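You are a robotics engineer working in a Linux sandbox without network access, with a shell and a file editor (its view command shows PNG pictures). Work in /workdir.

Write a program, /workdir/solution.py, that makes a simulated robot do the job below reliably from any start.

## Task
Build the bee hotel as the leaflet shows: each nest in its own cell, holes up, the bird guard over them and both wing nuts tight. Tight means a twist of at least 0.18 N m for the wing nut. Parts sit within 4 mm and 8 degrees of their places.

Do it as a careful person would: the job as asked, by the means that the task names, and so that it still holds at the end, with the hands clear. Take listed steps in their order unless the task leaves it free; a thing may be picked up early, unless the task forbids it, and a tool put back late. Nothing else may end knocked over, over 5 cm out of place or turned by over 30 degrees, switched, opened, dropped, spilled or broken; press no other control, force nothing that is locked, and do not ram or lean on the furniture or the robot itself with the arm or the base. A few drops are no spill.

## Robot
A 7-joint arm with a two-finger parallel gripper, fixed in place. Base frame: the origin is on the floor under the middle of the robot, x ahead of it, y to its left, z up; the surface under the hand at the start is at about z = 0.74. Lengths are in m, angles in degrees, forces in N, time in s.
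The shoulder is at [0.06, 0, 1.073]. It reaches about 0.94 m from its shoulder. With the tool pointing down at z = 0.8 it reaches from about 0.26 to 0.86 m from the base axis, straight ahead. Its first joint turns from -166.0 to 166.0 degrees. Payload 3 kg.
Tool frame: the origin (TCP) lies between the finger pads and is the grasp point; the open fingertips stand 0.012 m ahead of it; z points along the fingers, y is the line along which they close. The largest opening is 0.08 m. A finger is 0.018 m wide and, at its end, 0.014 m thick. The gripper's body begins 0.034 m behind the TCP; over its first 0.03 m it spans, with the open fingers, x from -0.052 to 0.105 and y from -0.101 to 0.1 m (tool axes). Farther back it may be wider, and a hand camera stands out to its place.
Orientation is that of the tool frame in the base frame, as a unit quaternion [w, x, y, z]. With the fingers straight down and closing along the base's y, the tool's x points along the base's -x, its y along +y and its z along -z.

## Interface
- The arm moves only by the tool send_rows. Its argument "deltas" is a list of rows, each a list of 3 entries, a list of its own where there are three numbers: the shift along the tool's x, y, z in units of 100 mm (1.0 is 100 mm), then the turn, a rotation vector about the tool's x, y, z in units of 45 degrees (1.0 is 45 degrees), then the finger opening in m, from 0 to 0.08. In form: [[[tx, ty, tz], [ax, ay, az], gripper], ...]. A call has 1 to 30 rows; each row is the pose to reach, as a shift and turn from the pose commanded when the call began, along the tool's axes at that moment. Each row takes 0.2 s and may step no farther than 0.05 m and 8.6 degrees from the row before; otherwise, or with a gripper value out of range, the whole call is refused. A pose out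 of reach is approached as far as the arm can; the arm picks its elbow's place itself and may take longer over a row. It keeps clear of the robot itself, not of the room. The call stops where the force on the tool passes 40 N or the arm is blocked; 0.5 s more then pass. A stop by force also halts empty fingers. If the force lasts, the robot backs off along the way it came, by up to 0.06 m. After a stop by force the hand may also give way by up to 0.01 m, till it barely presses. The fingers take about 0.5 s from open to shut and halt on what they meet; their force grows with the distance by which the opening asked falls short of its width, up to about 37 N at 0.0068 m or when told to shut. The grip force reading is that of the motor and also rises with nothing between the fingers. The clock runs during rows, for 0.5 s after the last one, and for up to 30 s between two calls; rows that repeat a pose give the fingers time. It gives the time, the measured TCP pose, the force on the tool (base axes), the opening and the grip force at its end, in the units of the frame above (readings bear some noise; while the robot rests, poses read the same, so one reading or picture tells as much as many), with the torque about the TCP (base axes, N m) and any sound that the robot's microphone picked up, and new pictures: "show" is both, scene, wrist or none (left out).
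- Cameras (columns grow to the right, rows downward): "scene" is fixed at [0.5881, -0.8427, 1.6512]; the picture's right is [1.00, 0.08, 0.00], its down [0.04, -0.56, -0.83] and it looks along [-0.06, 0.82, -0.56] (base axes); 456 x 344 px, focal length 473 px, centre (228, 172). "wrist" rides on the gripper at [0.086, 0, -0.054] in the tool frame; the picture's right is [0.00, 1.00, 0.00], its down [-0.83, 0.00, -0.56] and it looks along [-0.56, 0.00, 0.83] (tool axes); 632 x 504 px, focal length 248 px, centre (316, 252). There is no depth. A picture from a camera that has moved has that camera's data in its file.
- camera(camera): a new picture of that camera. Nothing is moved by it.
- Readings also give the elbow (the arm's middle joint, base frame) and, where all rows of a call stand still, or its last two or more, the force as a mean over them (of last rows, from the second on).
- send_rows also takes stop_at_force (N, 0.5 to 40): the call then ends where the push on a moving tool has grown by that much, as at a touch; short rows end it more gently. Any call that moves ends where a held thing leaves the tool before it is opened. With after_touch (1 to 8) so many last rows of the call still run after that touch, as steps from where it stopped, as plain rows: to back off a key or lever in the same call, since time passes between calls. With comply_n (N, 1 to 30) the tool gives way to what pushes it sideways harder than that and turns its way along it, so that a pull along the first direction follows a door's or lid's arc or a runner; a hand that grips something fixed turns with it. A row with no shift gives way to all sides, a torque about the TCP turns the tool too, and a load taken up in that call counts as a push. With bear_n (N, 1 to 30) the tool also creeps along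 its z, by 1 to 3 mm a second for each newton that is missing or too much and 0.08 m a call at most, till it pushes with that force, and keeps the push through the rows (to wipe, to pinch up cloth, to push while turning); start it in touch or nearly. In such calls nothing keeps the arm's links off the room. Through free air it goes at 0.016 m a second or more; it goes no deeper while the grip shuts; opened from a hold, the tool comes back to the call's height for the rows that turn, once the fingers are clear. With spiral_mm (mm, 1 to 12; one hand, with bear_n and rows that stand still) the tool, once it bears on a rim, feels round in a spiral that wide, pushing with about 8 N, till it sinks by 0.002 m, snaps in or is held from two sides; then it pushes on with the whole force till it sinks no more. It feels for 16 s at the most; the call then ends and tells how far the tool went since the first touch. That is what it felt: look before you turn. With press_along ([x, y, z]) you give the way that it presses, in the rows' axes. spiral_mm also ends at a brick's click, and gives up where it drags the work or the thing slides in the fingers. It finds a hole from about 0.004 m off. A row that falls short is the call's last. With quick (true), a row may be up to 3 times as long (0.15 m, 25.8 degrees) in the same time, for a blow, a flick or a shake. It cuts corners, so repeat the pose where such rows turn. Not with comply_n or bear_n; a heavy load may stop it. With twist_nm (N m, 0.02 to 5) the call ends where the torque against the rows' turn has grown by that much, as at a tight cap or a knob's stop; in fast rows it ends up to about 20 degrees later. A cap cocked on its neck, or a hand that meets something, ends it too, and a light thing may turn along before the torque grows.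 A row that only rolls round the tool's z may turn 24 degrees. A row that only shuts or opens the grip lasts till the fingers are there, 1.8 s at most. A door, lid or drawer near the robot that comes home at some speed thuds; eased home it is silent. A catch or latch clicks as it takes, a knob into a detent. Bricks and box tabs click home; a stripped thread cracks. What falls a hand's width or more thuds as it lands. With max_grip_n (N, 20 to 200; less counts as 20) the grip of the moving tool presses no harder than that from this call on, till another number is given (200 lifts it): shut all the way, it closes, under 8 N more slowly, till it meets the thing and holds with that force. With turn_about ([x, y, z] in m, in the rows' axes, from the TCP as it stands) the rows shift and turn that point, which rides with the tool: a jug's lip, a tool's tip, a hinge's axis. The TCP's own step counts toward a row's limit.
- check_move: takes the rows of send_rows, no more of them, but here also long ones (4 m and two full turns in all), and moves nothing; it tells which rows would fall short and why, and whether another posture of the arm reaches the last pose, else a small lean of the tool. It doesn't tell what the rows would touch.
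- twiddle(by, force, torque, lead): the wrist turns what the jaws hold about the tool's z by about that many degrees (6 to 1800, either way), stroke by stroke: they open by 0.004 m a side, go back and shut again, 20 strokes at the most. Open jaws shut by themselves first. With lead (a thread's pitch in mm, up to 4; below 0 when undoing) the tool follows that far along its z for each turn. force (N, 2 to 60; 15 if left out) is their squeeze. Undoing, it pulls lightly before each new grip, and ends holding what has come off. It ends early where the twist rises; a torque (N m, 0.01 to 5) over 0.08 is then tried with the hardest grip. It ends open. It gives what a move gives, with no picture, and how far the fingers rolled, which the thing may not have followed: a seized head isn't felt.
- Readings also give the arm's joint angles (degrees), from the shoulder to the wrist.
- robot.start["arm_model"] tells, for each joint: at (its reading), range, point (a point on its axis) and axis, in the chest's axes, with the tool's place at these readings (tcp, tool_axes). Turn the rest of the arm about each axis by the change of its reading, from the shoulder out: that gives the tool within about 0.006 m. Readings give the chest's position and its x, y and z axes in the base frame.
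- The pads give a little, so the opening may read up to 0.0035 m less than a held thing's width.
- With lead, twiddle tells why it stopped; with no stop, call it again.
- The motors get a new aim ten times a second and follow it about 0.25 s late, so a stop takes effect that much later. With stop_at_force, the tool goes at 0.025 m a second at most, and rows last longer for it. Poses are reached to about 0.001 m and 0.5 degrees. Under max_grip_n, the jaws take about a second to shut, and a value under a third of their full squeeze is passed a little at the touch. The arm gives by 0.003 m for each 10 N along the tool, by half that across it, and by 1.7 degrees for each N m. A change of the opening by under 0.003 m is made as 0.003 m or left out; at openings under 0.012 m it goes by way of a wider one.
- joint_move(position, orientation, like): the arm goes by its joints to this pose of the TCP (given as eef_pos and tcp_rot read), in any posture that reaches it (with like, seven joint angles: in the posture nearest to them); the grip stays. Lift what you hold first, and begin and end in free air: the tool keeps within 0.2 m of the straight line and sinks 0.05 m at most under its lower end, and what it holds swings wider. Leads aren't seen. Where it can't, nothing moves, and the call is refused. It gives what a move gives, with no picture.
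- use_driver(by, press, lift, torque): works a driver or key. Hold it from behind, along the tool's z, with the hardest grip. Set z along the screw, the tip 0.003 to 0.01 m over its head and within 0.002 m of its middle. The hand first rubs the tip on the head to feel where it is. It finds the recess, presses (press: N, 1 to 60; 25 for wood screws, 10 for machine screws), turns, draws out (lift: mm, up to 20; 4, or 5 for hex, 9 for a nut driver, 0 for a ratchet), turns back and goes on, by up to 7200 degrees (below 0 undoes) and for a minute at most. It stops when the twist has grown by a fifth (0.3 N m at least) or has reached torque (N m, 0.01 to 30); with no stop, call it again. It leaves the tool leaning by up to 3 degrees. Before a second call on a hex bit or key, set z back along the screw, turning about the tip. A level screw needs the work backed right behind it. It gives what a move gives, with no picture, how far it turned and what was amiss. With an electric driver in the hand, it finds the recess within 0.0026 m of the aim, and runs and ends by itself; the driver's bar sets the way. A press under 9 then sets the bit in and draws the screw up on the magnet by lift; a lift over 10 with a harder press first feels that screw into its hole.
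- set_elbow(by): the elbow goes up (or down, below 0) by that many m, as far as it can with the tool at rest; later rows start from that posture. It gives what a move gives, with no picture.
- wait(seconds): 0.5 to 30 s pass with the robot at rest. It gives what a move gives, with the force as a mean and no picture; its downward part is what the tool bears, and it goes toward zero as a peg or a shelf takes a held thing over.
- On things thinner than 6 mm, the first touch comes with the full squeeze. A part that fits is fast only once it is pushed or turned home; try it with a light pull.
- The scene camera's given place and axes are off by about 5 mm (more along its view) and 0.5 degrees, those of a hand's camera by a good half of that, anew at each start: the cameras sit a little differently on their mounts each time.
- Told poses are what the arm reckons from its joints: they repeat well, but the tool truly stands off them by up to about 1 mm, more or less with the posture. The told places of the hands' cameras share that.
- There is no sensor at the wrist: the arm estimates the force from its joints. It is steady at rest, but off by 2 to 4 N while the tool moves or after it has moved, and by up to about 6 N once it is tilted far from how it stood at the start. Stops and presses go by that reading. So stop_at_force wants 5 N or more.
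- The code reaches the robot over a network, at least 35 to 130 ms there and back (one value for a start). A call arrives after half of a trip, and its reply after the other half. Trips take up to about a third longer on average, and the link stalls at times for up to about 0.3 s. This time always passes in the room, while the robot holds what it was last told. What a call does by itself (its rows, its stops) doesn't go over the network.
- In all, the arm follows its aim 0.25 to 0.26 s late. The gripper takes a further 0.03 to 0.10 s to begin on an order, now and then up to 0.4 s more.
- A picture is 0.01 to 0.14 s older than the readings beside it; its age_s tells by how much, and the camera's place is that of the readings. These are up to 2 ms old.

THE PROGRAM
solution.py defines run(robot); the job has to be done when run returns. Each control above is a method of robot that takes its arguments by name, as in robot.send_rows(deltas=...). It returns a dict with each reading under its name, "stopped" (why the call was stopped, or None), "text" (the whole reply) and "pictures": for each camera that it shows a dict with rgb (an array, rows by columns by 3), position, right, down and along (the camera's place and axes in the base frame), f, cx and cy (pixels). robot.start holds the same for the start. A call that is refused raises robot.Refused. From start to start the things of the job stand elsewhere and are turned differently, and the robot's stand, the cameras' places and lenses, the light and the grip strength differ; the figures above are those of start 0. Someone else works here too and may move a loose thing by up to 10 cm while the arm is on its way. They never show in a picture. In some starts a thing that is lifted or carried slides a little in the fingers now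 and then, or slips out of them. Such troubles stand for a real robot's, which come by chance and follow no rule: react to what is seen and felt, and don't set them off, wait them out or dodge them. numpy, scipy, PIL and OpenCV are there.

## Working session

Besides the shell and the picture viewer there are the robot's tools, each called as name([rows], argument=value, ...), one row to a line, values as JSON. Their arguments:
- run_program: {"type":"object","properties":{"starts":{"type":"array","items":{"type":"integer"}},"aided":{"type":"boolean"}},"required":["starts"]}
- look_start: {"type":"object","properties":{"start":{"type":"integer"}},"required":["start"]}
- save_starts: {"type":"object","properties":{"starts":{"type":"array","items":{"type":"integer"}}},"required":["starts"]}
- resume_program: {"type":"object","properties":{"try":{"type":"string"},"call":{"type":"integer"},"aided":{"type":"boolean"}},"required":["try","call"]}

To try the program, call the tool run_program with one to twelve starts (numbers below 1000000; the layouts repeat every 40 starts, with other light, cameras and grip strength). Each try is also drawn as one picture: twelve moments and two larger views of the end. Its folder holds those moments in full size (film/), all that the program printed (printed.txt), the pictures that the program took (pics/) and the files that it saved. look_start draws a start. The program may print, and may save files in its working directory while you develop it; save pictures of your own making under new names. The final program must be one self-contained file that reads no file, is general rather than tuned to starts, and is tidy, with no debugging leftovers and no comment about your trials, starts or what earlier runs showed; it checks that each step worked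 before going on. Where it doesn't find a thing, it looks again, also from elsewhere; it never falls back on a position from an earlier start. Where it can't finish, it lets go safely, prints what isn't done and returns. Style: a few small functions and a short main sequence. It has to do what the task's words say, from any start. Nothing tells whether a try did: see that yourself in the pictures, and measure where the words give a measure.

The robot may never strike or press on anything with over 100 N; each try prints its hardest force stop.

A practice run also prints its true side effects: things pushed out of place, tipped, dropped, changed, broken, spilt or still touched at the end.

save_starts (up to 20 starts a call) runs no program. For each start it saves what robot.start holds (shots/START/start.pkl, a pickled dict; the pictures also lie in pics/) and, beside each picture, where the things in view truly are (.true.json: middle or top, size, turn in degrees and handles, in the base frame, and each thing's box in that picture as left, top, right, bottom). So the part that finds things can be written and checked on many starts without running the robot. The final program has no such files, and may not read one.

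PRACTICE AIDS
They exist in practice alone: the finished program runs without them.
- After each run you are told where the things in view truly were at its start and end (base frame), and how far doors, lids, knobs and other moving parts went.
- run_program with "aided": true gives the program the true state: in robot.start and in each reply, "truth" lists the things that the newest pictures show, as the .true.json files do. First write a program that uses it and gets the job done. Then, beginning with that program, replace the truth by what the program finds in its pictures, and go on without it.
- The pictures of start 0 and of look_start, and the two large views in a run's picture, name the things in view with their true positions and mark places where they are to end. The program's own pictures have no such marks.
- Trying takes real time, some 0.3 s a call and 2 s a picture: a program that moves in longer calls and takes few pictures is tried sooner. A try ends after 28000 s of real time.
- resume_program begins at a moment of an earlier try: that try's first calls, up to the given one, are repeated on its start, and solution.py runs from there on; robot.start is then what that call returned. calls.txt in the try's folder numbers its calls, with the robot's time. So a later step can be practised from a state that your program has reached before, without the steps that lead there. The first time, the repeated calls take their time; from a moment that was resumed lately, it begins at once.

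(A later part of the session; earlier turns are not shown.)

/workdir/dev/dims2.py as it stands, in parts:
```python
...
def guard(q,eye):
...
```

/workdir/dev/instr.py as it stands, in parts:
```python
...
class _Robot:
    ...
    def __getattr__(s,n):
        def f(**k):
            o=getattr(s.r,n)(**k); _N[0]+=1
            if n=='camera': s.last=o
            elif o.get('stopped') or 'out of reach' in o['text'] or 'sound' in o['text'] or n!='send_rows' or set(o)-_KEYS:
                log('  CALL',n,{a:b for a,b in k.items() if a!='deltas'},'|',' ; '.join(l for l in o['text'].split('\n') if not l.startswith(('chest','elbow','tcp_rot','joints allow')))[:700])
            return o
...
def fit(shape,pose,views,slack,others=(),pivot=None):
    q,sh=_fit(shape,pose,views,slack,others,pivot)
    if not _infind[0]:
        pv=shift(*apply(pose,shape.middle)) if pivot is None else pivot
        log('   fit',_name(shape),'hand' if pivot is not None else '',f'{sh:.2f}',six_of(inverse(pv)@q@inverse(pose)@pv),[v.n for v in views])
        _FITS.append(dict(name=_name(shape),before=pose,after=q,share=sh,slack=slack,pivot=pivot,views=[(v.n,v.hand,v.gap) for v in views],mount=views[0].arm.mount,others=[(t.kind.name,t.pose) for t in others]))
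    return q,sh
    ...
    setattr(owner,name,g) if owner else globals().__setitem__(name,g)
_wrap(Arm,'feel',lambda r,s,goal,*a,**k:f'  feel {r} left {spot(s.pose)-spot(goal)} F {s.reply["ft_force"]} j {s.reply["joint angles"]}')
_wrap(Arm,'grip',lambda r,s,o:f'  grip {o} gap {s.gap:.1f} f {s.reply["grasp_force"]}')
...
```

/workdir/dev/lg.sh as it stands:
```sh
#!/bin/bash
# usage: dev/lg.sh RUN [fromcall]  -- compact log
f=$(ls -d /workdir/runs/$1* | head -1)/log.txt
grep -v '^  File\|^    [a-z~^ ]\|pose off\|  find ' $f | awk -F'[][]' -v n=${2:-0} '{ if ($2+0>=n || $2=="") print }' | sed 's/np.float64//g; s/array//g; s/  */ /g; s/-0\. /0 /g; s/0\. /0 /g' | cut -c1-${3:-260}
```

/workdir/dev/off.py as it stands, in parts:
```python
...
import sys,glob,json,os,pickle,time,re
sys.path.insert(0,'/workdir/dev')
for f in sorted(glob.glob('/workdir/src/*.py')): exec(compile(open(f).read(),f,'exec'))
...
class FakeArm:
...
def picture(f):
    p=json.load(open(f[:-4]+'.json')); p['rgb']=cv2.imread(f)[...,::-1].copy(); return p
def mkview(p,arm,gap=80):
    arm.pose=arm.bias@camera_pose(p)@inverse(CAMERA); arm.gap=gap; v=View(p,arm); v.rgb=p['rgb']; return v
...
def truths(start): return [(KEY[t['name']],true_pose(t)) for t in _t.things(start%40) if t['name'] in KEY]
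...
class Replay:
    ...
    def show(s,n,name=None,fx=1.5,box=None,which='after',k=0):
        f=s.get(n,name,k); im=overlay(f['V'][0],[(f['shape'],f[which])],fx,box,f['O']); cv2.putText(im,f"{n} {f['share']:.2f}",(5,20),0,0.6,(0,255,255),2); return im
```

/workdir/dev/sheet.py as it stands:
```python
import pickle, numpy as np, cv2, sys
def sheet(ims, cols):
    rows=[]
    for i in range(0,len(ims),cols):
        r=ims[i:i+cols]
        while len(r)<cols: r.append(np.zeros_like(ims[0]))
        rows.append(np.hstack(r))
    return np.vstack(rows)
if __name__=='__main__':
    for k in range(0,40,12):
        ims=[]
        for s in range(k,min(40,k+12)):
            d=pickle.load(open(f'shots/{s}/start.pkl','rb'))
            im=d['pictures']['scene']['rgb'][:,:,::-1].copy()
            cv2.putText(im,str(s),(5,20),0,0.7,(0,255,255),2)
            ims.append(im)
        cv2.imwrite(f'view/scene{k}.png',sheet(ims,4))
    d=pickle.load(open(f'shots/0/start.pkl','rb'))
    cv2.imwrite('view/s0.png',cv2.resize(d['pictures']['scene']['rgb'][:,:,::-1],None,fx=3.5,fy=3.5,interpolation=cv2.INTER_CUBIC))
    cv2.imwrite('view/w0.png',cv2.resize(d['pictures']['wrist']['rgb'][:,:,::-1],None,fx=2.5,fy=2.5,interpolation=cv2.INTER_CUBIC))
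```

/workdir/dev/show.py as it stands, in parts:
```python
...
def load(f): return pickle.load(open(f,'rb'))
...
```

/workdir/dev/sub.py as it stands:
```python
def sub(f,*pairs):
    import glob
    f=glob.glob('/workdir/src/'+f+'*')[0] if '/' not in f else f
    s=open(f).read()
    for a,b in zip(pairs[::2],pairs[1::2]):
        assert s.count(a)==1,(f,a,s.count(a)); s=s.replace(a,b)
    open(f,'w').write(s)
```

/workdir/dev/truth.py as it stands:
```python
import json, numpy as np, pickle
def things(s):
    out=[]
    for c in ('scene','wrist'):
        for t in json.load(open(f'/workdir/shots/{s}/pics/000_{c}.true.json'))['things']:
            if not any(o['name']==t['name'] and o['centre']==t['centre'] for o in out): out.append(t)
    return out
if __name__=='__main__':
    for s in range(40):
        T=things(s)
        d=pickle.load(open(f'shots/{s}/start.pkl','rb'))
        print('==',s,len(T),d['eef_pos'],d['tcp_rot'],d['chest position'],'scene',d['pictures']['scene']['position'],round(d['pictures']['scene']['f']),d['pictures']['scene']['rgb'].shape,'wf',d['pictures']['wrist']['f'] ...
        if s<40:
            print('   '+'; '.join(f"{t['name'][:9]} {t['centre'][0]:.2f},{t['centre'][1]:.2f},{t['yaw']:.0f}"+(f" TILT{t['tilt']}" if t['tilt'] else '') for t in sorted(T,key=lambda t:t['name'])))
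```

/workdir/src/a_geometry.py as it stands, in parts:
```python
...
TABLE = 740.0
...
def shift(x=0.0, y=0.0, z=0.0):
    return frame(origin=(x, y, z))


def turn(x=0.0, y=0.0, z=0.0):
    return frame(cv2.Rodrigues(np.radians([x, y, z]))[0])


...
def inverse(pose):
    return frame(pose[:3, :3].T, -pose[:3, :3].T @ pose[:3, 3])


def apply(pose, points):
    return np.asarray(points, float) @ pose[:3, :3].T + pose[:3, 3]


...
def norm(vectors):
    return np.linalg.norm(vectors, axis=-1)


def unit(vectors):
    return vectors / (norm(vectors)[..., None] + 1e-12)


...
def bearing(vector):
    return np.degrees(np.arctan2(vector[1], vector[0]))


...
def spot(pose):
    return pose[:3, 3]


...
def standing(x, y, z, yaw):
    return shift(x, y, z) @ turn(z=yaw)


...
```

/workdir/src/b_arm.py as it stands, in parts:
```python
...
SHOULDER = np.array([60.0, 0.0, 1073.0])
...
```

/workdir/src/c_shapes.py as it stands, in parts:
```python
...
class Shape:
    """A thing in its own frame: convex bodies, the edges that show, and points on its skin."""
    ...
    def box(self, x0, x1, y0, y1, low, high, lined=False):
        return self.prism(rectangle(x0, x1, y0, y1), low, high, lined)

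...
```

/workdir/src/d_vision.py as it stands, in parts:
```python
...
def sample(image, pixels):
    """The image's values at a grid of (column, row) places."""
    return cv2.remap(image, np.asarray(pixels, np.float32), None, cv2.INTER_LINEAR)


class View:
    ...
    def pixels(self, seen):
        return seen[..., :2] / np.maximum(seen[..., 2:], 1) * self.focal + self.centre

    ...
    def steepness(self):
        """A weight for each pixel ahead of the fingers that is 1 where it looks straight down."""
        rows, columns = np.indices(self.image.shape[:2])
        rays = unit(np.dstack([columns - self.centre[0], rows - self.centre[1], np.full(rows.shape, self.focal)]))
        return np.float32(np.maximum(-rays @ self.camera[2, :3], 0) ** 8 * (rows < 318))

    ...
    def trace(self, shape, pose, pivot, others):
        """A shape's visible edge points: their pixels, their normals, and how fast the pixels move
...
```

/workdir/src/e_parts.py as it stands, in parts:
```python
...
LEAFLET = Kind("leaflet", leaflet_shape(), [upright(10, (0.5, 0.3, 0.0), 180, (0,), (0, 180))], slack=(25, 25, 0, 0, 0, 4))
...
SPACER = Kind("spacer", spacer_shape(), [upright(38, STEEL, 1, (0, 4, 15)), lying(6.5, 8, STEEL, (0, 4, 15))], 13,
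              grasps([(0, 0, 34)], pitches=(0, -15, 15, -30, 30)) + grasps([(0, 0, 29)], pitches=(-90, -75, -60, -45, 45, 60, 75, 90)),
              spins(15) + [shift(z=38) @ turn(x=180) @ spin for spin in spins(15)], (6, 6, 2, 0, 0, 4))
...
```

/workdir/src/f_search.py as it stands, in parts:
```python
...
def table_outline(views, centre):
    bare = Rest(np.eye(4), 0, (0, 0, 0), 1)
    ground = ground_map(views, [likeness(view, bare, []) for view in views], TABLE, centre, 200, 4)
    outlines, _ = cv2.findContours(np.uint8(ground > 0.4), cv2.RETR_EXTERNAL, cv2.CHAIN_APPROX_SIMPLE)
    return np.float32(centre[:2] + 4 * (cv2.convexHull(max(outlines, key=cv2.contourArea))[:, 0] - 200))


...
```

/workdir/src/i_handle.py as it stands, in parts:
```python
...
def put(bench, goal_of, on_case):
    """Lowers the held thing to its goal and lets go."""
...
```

View /workdir/runs/015_start3/film.png

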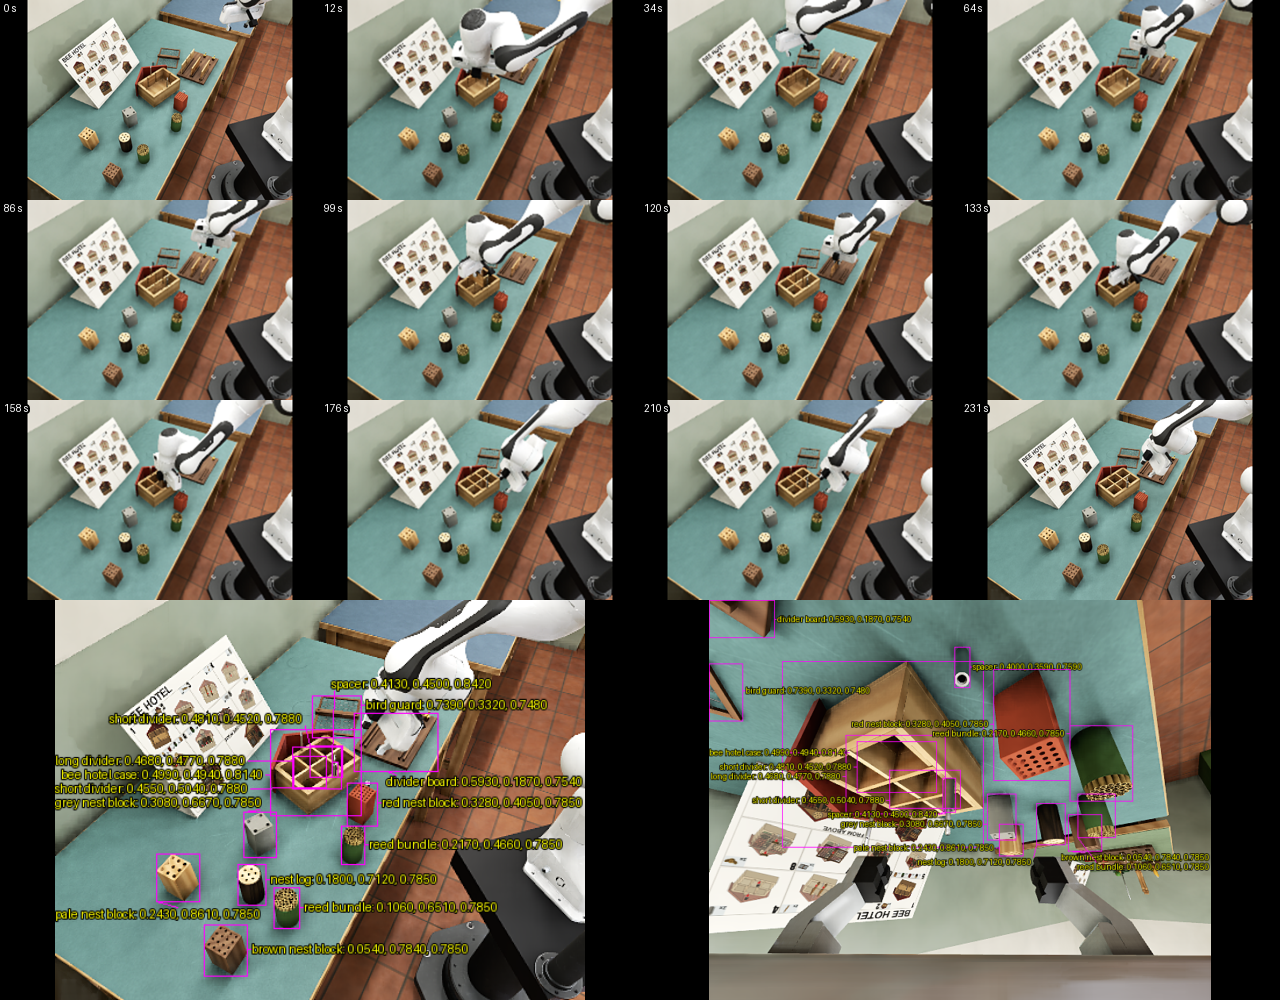

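```bash
cd /workdir && python - <<'E'
import sys; sys.path.insert(0,'/workdir/dev')
from sub import sub
sub('/workdir/dev/instr.py',"or n!='send_rows' or set(o)-_KEYS:","or n!='send_rows' or 'heard' in o['text']:","('chest','elbow','tcp_rot','joints allow')","('chest','elbow','tcp_rot','joints allow','time_s','truth','stops so')","f'  feel {r} left {spot(s.pose)-spot(goal)} F {s.reply[\"ft_force\"]} j {s.reply[\"joint angles\"]}'","f'  feel {r} left {spot(s.pose)-spot(goal)}'")
E
for s in 0 41 44 2 6; do echo "#### $s"; dev/lg.sh 015_start$s 26 170 | grep 'TROUBLE\|TRUE off\|feel False\|NONE\|heard' | grep -v 'TROUBLE in advance : the.*\(go in\|line up\)' | uniq -f1 | head -24; done; for s in 0 41 44 2 6; do grep -h 'TRUE held' runs/015_start$s/log.txt | awk '{gsub(/[][]/," "); print}' | python -c "
import sys,re,numpy as np
for l in sys.stdin:
    v=[float(x) for x in re.findall(r'-?\d+\.?\d*',l)]
    if np.linalg.norm(v[1:4])>3.5 or abs(v[4]-v[5])>1.6: print('$s',' '.join(l.split()))
"; done
```

```text
#### 0
[152] TROUBLE in advance : the reed bundle is not where it was put
[177] TROUBLE in recover : the reed bundle is nowhere to be seen
#### 41
[77] plan spacer NONE 
[121] TROUBLE in line_up : the arm did not arrive (out of reach)
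[121] TROUBLE in advance : the arm did not arrive (out of reach)
[121] TROUBLE in recover : dev: still held
#### 44
[115] plan nest log NONE 
#### 2
[57] feel False left [-0.11 0.37 0.55] F [0.6, 0.4, 1.6] j [31.8, 30.3, 13.5, 118.8, -12.7, 32.1, -88.0] 
[237] TROUBLE in line_up : the reed bundle can't be set down from this grasp
[237] TROUBLE in advance : the reed bundle can't be set down from this grasp
[237] TROUBLE in recover : dev: still held
#### 6
[243] TROUBLE in line_up : the case is not where it was
[243] TROUBLE in advance : the case is not where it was
[243] TROUBLE in recover : there is no place to look from
0 146 TRUE held reed bundle err(tool) 1.3 -0.01 1.1 tilt 2 believed 0.0
```

```bash
cd /workdir; echo '## 0'; dev/lg.sh 015_start0 143 170 | head -14; echo '## 41'; dev/lg.sh 015_start41 112 300 | head -12; echo '## 44'; dev/lg.sh 015_start44 115 120 | grep 'plan\|===' | head; echo '## 2'; dev/lg.sh 015_start2 228 170 | head -14; echo '## 6'; dev/lg.sh 015_start6 228 170 | head -20; python - <<'E'
import sys; sys.path.insert(0,'dev')
from off import *
R=Replay('015_start6'); R0=Replay('015_start0')
ns=[f['views'][0][0] for f in R.F if f['name']=='bird guard']
cv2.imwrite('view/a.png',sheet([R.show(ns[1],'bird',1.5),R.show(241,'bird',1.5) if 241 in ns else R.show(ns[-3],'bird',1.5),R.show(243,'case',1.5),R0.show(152,'reed',1.5)],2))
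E
```

```text
## 0
[144] TRUE held reed bundle err(tool) [1.6 0.17 1.25] tilt 1 believed 0.0
[144] fit reed bundle hand 0.64 [-0.27 -0.03 0.13 -0.05 0.16 0 ] [144]
[144] fit reed bundle hand 0.65 [-0.24 -0.02 0.06 -0.04 0.14 0 ] [144]
[144] fit case 0.93 [ 0.04 0.25 0 0 0 0.04] [144]
[146] TRUE held reed bundle err(tool) [ 1.3 -0.01 1.1 ] tilt 2 believed 0.0
[146] fit reed bundle hand 0.71 [ 0.11 0.01 -0.51 0.16 -0.12 0 ] [146]
[146] fit reed bundle hand 0.74 [ 0.86 0.14 -1.54 0.32 -0.54 -0.01] [146]
[146] fit case 0.91 [ 0.18 0.07 0 0 0 -0.02] [146]
[147] lined up rise 3 [559.31 50.26 976.29 0 0 126.5 ] in case [ 0 29. 12. 0 0 -105.] 
[149] feel True left [0 0 0.] F [0.8, -1.2, 0.4] j [14.7, 28.6, 34.6, 124.0, -28.0, 35.4, -107.5] 
[150] grip 57 gap 56.8 f 0.1 
[152] fit reed bundle 0.59 [ 0.51 -1.74 3.62 -0.73 0.43 0.04] [152]
[152] TROUBLE in advance : the reed bundle is not where it was put
[153] grip 64.80000000000001 gap 64.9 f 0.0 
## 41
[114] fit spacer 0.86 [-0.97 0.68 0.03 0 0 0 ] [114]
[116] fit spacer 0.76 [-0.04 0.18 -0.13 0 0 0 ] [116]
[116] fit spacer 0.80 [ 0.12 -0.04 0.34 0 0 0 ] [116, 114]
[118] feel True left [0 0 0.] F [0.0, 0.7, -0.8] j [83.0, 26.9, -25.9, 137.3, -102.3, 10.7, -32.1] 
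[119] grip 0 gap 12.9 f 31.1 
[121] TROUBLE in line_up : the arm did not arrive (out of reach)
[121] TROUBLE in advance : the arm did not arrive (out of reach)
[121] TROUBLE in recover : dev: still held
[121] Traceback (most recent call last):
 (bench.arm.go if attempt else bench.travel)(hand)
<run_path>.Trouble: the arm did not arrive (out of reach)

## 44
[115] === advance spacer True t=183.1 
[115] plan nest log NONE 
[115] plan nest log NONE 
[115] plan pale nest block [845.43 31.52 825. 17.89 -24.08 36.61] g [ 0 0 85.] 
[132] === advance nest log False t=209.0 
[132] plan nest log NONE 
[132] plan nest log NONE 
[132] plan red nest block [723.6 40 825. 0 0 71.39] g [ 0 0 85.] 
[151] === advance nest log False t=236.0 
[151] plan nest log NONE 
## 2
[229] fit reed bundle 0.70 [-0.1 0.49 0 0 0 0 ] [229]
[229] fit reed bundle 0.71 [ 0.01 -0.44 0 0 0 0 ] [229, 227]
[231] feel True left [ 0 0 0.] F [0.6, -1.3, 1.0] j [-20.2, 9.3, 52.1, 158.9, -26.7, 16.8, -32.8] 
[232] grip 0 gap 47.3 f 28.9 
[235] TRUE held reed bundle err(tool) [ 0.27 0.26 -0.9 ] tilt 0 believed 0.0
[235] fit reed bundle hand 0.69 [-0.41 0.04 -0.27 -0.15 -0.3 0 ] [235]
[235] fit reed bundle hand 0.75 [-1.26 0.08 -2.64 -0.1 1.01 -0.01] [235]
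[235] fit case 0.94 [-0.11 0.24 0 0 0 -0.09] [235]
[237] TRUE held reed bundle err(tool) [ 0.33 0.13 -0.29] tilt 1 believed 0.0
[237] fit reed bundle hand 0.75 [-0.11 -0.04 -2.1 -0.04 0.55 0 ] [237]
[237] fit reed bundle hand 0.72 [-0.79 -0.1 -2.5 -0.11 1.29 0.01] [237]
[237] fit case 0.92 [ 0.1 -0.14 0 0 0 0.01] [237]
[237] TROUBLE in line_up : the reed bundle can't be set down from this grasp
[237] TROUBLE in advance : the reed bundle can't be set down from this grasp
## 6
[228] TRUE held reed bundle err(tool) [ 1.03 -0.32 -0.03] tilt 0 believed 0.0
[228] fit reed bundle hand 0.70 [ 0.12 -0.02 -0.14 -0.01 -0.12 0 ] [228]
[228] fit reed bundle hand 0.78 [-1.53 -0.01 -2.74 -0.05 1.83 0 ] [228]
[228] fit case 0.82 [ 0.16 0.12 0 0 0 -0.06] [228]
[229] lined up rise 21 [506.77 52.2 911.81 0 0 50.2 ] in case [ 58. -29. 12. 0 0 150.] 
[230] feel True left [0 0 0.] F [-0.7, 1.0, 1.4] j [100.6, 21.4, -46.0, 134.9, 28.6, 33.2, -70.5] 
[231] grip 57 gap 56.7 f 0.1 
[233] fit reed bundle 0.66 [-0.15 0.1 2.67 -0.02 0.2 0 ] [233]
[233] === advance reed bundle True t=369.5 (2.7s)
[233] plan bird guard [632.1 27.77 758. 0 0 12.21] g [ 0 25. 18.] 
[235] fit bird guard 0.90 [-0.34 0.77 0 0 0 0.05] [235]
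[237] fit bird guard 0.73 [ 0.28 0.65 0 0 0 -0.06] [237]
[237] fit bird guard 0.81 [ 0.06 -0.14 0 0 0 0.05] [237, 235]
[239] feel True left [ 0 0 0.] F [-0.3, 0.2, 3.0] j [65.9, 53.6, -40.2, 103.0, 49.8, 42.6, -41.7] 
[240] grip 0 gap 17.1 f 31.5 
[243] TRUE held bird guard err(tool) [-0.45 0.37 1.04] tilt 0 believed 0.0
[243] fit bird guard hand 0.88 [-0.74 -0.09 0.74 -0.17 0.69 0.04] [243]
[243] fit bird guard hand 0.88 [-0.75 -0.09 0.74 -0.17 0.71 0.04] [243]
[243] fit case 0.00 [0 0 0 0 0 0.] [243]
[243] TROUBLE in line_up : the case is not where it was
```

View /workdir/view/a.png

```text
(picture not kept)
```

```bash
cd /workdir && python - <<'E'
import sys; sys.path.insert(0,'dev')
from sub import sub
sub('c_','''        self.planes, self.edges, self.skin = np.zeros((0, 4)), np.zeros((0, 6)), np.zeros((0, 3))
''','''        self.planes, self.edges, self.skin = np.zeros((0, 4)), np.zeros((0, 6)), np.zeros((0, 3))
        self.opaque = slice(None)
''','np.minimum(leave, 1)).any(0)','np.minimum(leave, 1))[self.opaque].any(0)',
'''    return guard.box(-88, 88, -59, 59, 2, 3.5)''','''    guard.opaque = slice(len(guard.firsts))
    return guard.box(-88, 88, -59, 59, 2, 3.5)''')
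sub('b_','''    span = norm(links[1] - SHOULDER)
    return max(span - 708, 240 - span, joints[1] - 92, abs(joints[4]) - 115,
               15 - joints[5], joints[5] - 165, joints[6] - 100, -190 - joints[6])
''','''    span, line = norm(links[1] - SHOULDER), unit(links[1] - SHOULDER)
    least_bend = np.degrees(np.arccos(hand[:3, 2] @ line) - np.arccos(unit(links[1] - links[2]) @ line)) - 12
    return max(span - 708, 240 - span, joints[1] - 92, abs(joints[4]) - 115,
               15 - least_bend, joints[5] - 165, joints[6] - 100, -190 - joints[6])
''')
sub('g_','range(1, 36 if kind is SPACER else 22, 2)','range(1, 36, 2)')
sub('i_','''    """Checks on a fresh picture that a thing is within 4 mm and 5 degrees of where it was put."""''','''    """Checks on a fresh picture that a thing is where it was put."""''',
'share < 0.4 or norm(error[:3]) > 4 or norm(error[3:]) > 5','share < 0.4 or norm(error[:2]) > 3.5 or abs(error[2]) > 5.5')
E
cat > dev/layouts.py <<'E'
"""Leaflet pose and table outline of each layout, from its scene picture."""
import sys; sys.path.insert(0,'/workdir/dev')
from off import *
out={}
for s in range(40):
    p=dict(pickle.load(open(f'shots/{s}/start.pkl','rb'))['pictures']['scene']); im=np.zeros((504,632,3),np.uint8); im[:344,:456]=p['rgb']; p['rgb']=im
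    v=mkview(p,FakeArm()); v.steepness=np.zeros((504,632),np.float32); v.steepness[:344,:456]=1; v.fingers=Shape().box(900,901,900,901,0,1)
    c=v.camera; mid=spot(c)+c[:3,2]*(TABLE-c[2,3])/c[2,2]; tab=table_outline([v],mid); T=truths(s); yaw=bearing(dict(T)['long'][:3,0])
    best=(0,None)
    for dx,dy,a in product(range(-120,121,30),range(60,301,30),range(-16,17,8)):
        P=standing(mid[0],mid[1],TABLE,yaw+a)@shift(dx,dy); px,n,_=v.trace(LEAFLET.shape,P,P,[])
        if len(px)<60: continue
        cs=v.pixels(apply(inverse(c),apply(P@turn(x=60),[(x,y,0) for x in np.linspace(-205,205,12) for y in np.linspace(8,298,9)])))
        b=sample(v.image,[cs])[0]; sc=((b.min(1)>150)&(np.ptp(b,axis=1)<45)).mean()
        if sc>best[0]: best=(sc,P)
    q,sh=fit(LEAFLET.shape,best[1],[v],(35,35,0,0,0,8)); q,sh=fit(LEAFLET.shape,q,[v],(15,15,8,0,0,3)); q[2,3]=TABLE
    out[s]=dict(leaflet=q,table=tab,mid=mid); print(s,round(sh,2),spot(q)[:2].round(0),round(bearing(q[:3,0])),end=' | ')
pickle.dump(out,open('data/layouts.pkl','wb'))
E
python dev/layouts.py
```

```text
0 1.0 [556. 618.] -50 | 1 1.0 [541. 717.] -46 | 2 1.0 [548. 553.] -43 | 3 1.0 [601. 657.] -44 | 4 1.0 [842. 202.] -95 | 5 0.95 [557. 657.] -52 | 6 0.91 [489. 605.] -50 | 7 0.95 [495. 610.] -44 | 8 1.0 [679. 481.] -52 | 9 0.95 [476. 652.] -50 | 10 0.96 [713. 607.] -39 | 11 1.0 [788.   5.] -94 | 12 0.98 [555. 544.] -43 | 13 1.0 [547. 703.] -49 | 14 0.98 [778.  68.] -87 | 15 0.97 [657. 476.] -41 | 16 0.99 [585. 666.] -42 | 17 0.94 [666. 459.] -46 | 18 0.95 [618. 646.] -46 | 19 0.31 [560. 482.] -29 | 20 0.78 [734. 175.] -92 | 21 0.4 [771.   1.] -95 | 22 0.98 [ 634. -503.] -136 | 23 0.98 [527. 755.] -44 | 24 1.0 [800.  51.] -90 | 25 0.92 [561. 617.] -39 | 26 1.0 [735. -10.] -86 | 27 0.97 [503. 673.] -39 | 28 0.93 [516.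 675.] -46 | 29 0.9 [736.  95.] -87 | 30 0.92 [732. 385.] -45 | 31 0.98 [652. 598.] -43 | 32 1.0 [640. 553.] -46 | 33 0.98 [490. 667.] -40 | 34 0.96 [593. 503.] -46 | 35 0.97 [551. 642.] -46 | 36 1.0 [542. 622.] -41 | 37 0.94 [532. 582.] -44 | 38 0.92 [622. 635.] -49 | 39 0.98 [504. 603.] -45 | 
```

```bash
cd /workdir && ls && wc -l src/*.py dev/*.py && cat src/a_geometry.py src/b_arm.py
```

```text
__pycache__
data
dev
pics
runs
shots
solution.py
src
start0
view
   95 src/a_geometry.py
  120 src/b_arm.py
  212 src/c_shapes.py
  130 src/d_vision.py
   99 src/e_parts.py
  100 src/f_search.py
  117 src/g_plan.py
  117 src/h_bench.py
  138 src/i_handle.py
   15 src/j_main.py
   41 dev/ba.py
   35 dev/collect.py
   97 dev/dims.py
   51 dev/dims2.py
   70 dev/instr.py
   18 dev/layouts.py
   50 dev/lib0.py
   47 dev/off.py
   20 dev/sheet.py
   10 dev/show.py
    7 dev/sub.py
   17 dev/tfind.py
   14 dev/truth.py
 1620 total
"""Builds the bee hotel of the leaflet with a wrist camera and edge models of its parts.

Lengths are in mm and angles in degrees; poses are 4 x 4 matrices.
"""
from dataclasses import dataclass
from functools import cached_property, lru_cache
from itertools import product

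import cv2
import numpy as np
from scipy.spatial.distance import cdist
from scipy.spatial.transform import Rotation

TABLE = 740.0
UP = np.array([0.0, 0.0, 1.0])


# ---------------------------------------------------------------- geometry

def frame(axes=np.eye(3), origin=(0, 0, 0)):
    pose = np.eye(4)
    pose[:3, :3], pose[:3, 3] = axes, origin
    return pose


def shift(x=0.0, y=0.0, z=0.0):
    return frame(origin=(x, y, z))


def turn(x=0.0, y=0.0, z=0.0):
    return frame(cv2.Rodrigues(np.radians([x, y, z]))[0])


def nudge(six):
    return shift(*six[:3]) @ turn(*six[3:])


def inverse(pose):
    return frame(pose[:3, :3].T, -pose[:3, :3].T @ pose[:3, 3])


def apply(pose, points):
    return np.asarray(points, float) @ pose[:3, :3].T + pose[:3, 3]


def six_of(pose):
    return np.r_[pose[:3, 3], Rotation.from_matrix(pose[:3, :3]).as_rotvec(degrees=True)]


def norm(vectors):
    return np.linalg.norm(vectors, axis=-1)


def unit(vectors):
    return vectors / (norm(vectors)[..., None] + 1e-12)


def cross(a, b):
    return np.array([a[1] * b[2] - a[2] * b[1], a[2] * b[0] - a[0] * b[2], a[0] * b[1] - a[1] * b[0]])


def bearing(vector):
    return np.degrees(np.arctan2(vector[1], vector[0]))


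def heading(degrees):
    return np.array([np.cos(np.radians(degrees)), np.sin(np.radians(degrees)), 0.0])


def wrap(degrees, low=-180.0):
    return (degrees - low) % 360 + low


def angle_about(axis, start, end):
    return np.degrees(np.arctan2(cross(start, end) @ axis, start @ end))


def spot(pose):
    return pose[:3, 3]


def apart(a, b):
    """The level distance between two poses."""
    return norm(a[:2, 3] - b[:2, 3])


def standing(x, y, z, yaw):
    return shift(x, y, z) @ turn(z=yaw)


def pointing(yaw, pitch=0.0, roll=0.0):
    """The hand's axes: fingers down, the camera behind them, and raised by the pitch."""
    return turn(z=yaw) @ turn(y=180) @ turn(y=pitch) @ turn(x=roll)


# ---------------------------------------------------------------- the arm

SHOULDER = np.array([60.0, 0.0, 1073.0])
UPPER_ARM, FOREARM = 326.6, 392.8
CAMERA = frame([[0, -0.8266, -0.5629], [1, 0, 0], [0, -0.5629, 0.8266]], (86, 0, -54))
OPEN = 80.0


class Trouble(Exception):
    """A step did not go as planned."""


def posture(hand):
    """The joint angles for a pose of the hand, and the places of knuckle, wrist and elbow."""
    fingers = hand[:3, 2]
    knuckle = spot(hand) - 207 * fingers - SHOULDER
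    fore = unit(knuckle * [1, 1, 0])
    for _ in range(6):
        across = unit(fore - (fore @ fingers) * fingers)
        wrist = knuckle - 88 * across
        out, rise = unit(wrist * [1, 1, 0]), np.arcsin(wrist[2] / norm(wrist))
        span = np.clip(norm(wrist), 150, UPPER_ARM + FOREARM - 0.5)
        upper = rise + np.arccos((UPPER_ARM**2 + span**2 - FOREARM**2) / (2 * UPPER_ARM * span))
        lower = rise - np.arccos((FOREARM**2 + span**2 - UPPER_ARM**2) / (2 * FOREARM * span)) - 0.211
        fore = out * np.cos(lower) + [0, 0, np.sin(lower)]
    joints = [bearing(out), 75.4 - np.degrees(upper), 0.0, np.degrees(upper - lower) + 14.6,
              angle_about(fore, cross(UP, out), unit(cross(fore, fingers))),
              np.degrees(np.arccos(fore @ fingers)), wrap(angle_about(fingers, -across, hand[:3, 0]), -225)]
    elbow = UPPER_ARM * (out * np.cos(upper) + UP * np.sin(upper))
    return np.array(joints), np.array([knuckle, wrist, elbow]) + SHOULDER


def strain(hand):
    """How far a pose lies outside the arm's comfortable range; below 0 it lies inside."""
    joints, links = posture(hand)
    span, line = norm(links[1] - SHOULDER), unit(links[1] - SHOULDER)
    least_bend = np.degrees(np.arccos(hand[:3, 2] @ line) - np.arccos(unit(links[1] - links[2]) @ line)) - 12
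    return max(span - 708, 240 - span, joints[1] - 92, abs(joints[4]) - 115,
               15 - least_bend, joints[5] - 165, joints[6] - 100, -190 - joints[6])


def polar(hand):
    """Radius, azimuth and height of the hand about the shoulder, its two leans and its spin."""
    reach = spot(hand) - SHOULDER
    local = turn(z=-bearing(reach)) @ hand
    lean = unit(cross(local[:3, 2], UP)) * np.degrees(np.arccos(np.clip(-local[2, 2], -1, 1)))
    spin = wrap(bearing(-(turn(*-lean) @ local)[:3, 0]), -135)
    return np.array([norm(reach[:2]), bearing(reach), hand[2, 3], lean[0], lean[1], spin])


def from_polar(radius, azimuth, height, lean_x, lean_y, spin):
    return standing(*SHOULDER[:2], height, azimuth) @ shift(radius) @ turn(lean_x, lean_y) @ pointing(spin)


def route(start, goal, stride=40.0):
    """Poses that swing round the shoulder to the goal and keep the wrist within its range."""
    a, b = polar(start), polar(goal)
    change = b - a
    way = norm([change[0], np.radians(change[1]) * max(a[0], b[0]), change[2]])
    swing = abs(change[1] + change[5]) + norm(change[3:5]) + abs(change[1]) * max(norm(a[3:5]), norm(b[3:5])) / 57
    count = int(max(way / stride, swing / 8)) + 1
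    return [from_polar(*(a + change * (k + 1) / count)) for k in range(count)]


def camera_pose(picture):
    axes = Rotation.from_matrix(np.c_[picture["right"], picture["down"], picture["along"]])
    return frame(axes.as_matrix(), 1000 * np.asarray(picture["position"]))


class Arm:
    """Sends rows and keeps track of the hand's pose, its opening and its camera's mount."""

    def __init__(self, robot):
        self.robot, self.mount, self.aim = robot, CAMERA, OPEN
        self.note(robot.start)
        told = camera_pose(robot.start["pictures"]["wrist"]) @ inverse(CAMERA)
        self.bias = shift(*(spot(self.pose) - spot(told)))

    def note(self, reply, goal=None):
        axes = Rotation.from_quat(np.roll(reply["tcp_rot"], -1)).as_matrix()
        self.reply, self.gap = reply, 1000 * reply["opening"]
        self.pose = frame(axes, 1000 * np.asarray(reply["eef_pos"]))
        arrived = goal is not None and not reply["stopped"] and abs(six_of(inverse(goal) @ self.pose)).max() < 4
        if arrived:
            self.pose = goal
        return arrived

    def send(self, poses, **options):
        """Runs through the poses; tells whether the last one was reached."""
        for first in range(0, len(poses), 22):
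            batch = poses[first:first + 22]
            steps = [six_of(inverse(self.pose) @ pose) for pose in batch]
            rows = [[list(step[:3] / 100), list(step[3:] / 45), self.aim / 1000] for step in steps]
            if not self.note(self.robot.send_rows(deltas=rows, **options), batch[-1]):
                return False
        return True

    def go(self, *goals):
        """Moves through free air and comes to rest."""
        poses = [self.pose]
        for goal in goals:
            if abs(goal - poses[-1]).max() > 1e-3:
                poses += route(poses[-1], goal) + [goal]
        if not self.send(poses[1:] + poses[-1:]):
            raise Trouble(f"the arm did not arrive ({self.reply['stopped'] or 'out of reach'})")

    def feel(self, goal, force=8.0, stride=5.0):
        """Moves slowly; tells whether the goal was reached without a touch."""
        return self.send(route(self.pose, goal, stride), stop_at_force=force)

    def grip(self, opening):
        self.aim = min(opening, OPEN)
        self.send([self.pose] * 2)

    def look(self):
        picture = self.robot.camera(camera="wrist")["pictures"]["wrist"]
        self.pose = self.bias @ camera_pose(picture) @ inverse(CAMERA)
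        return View(picture, self)
```

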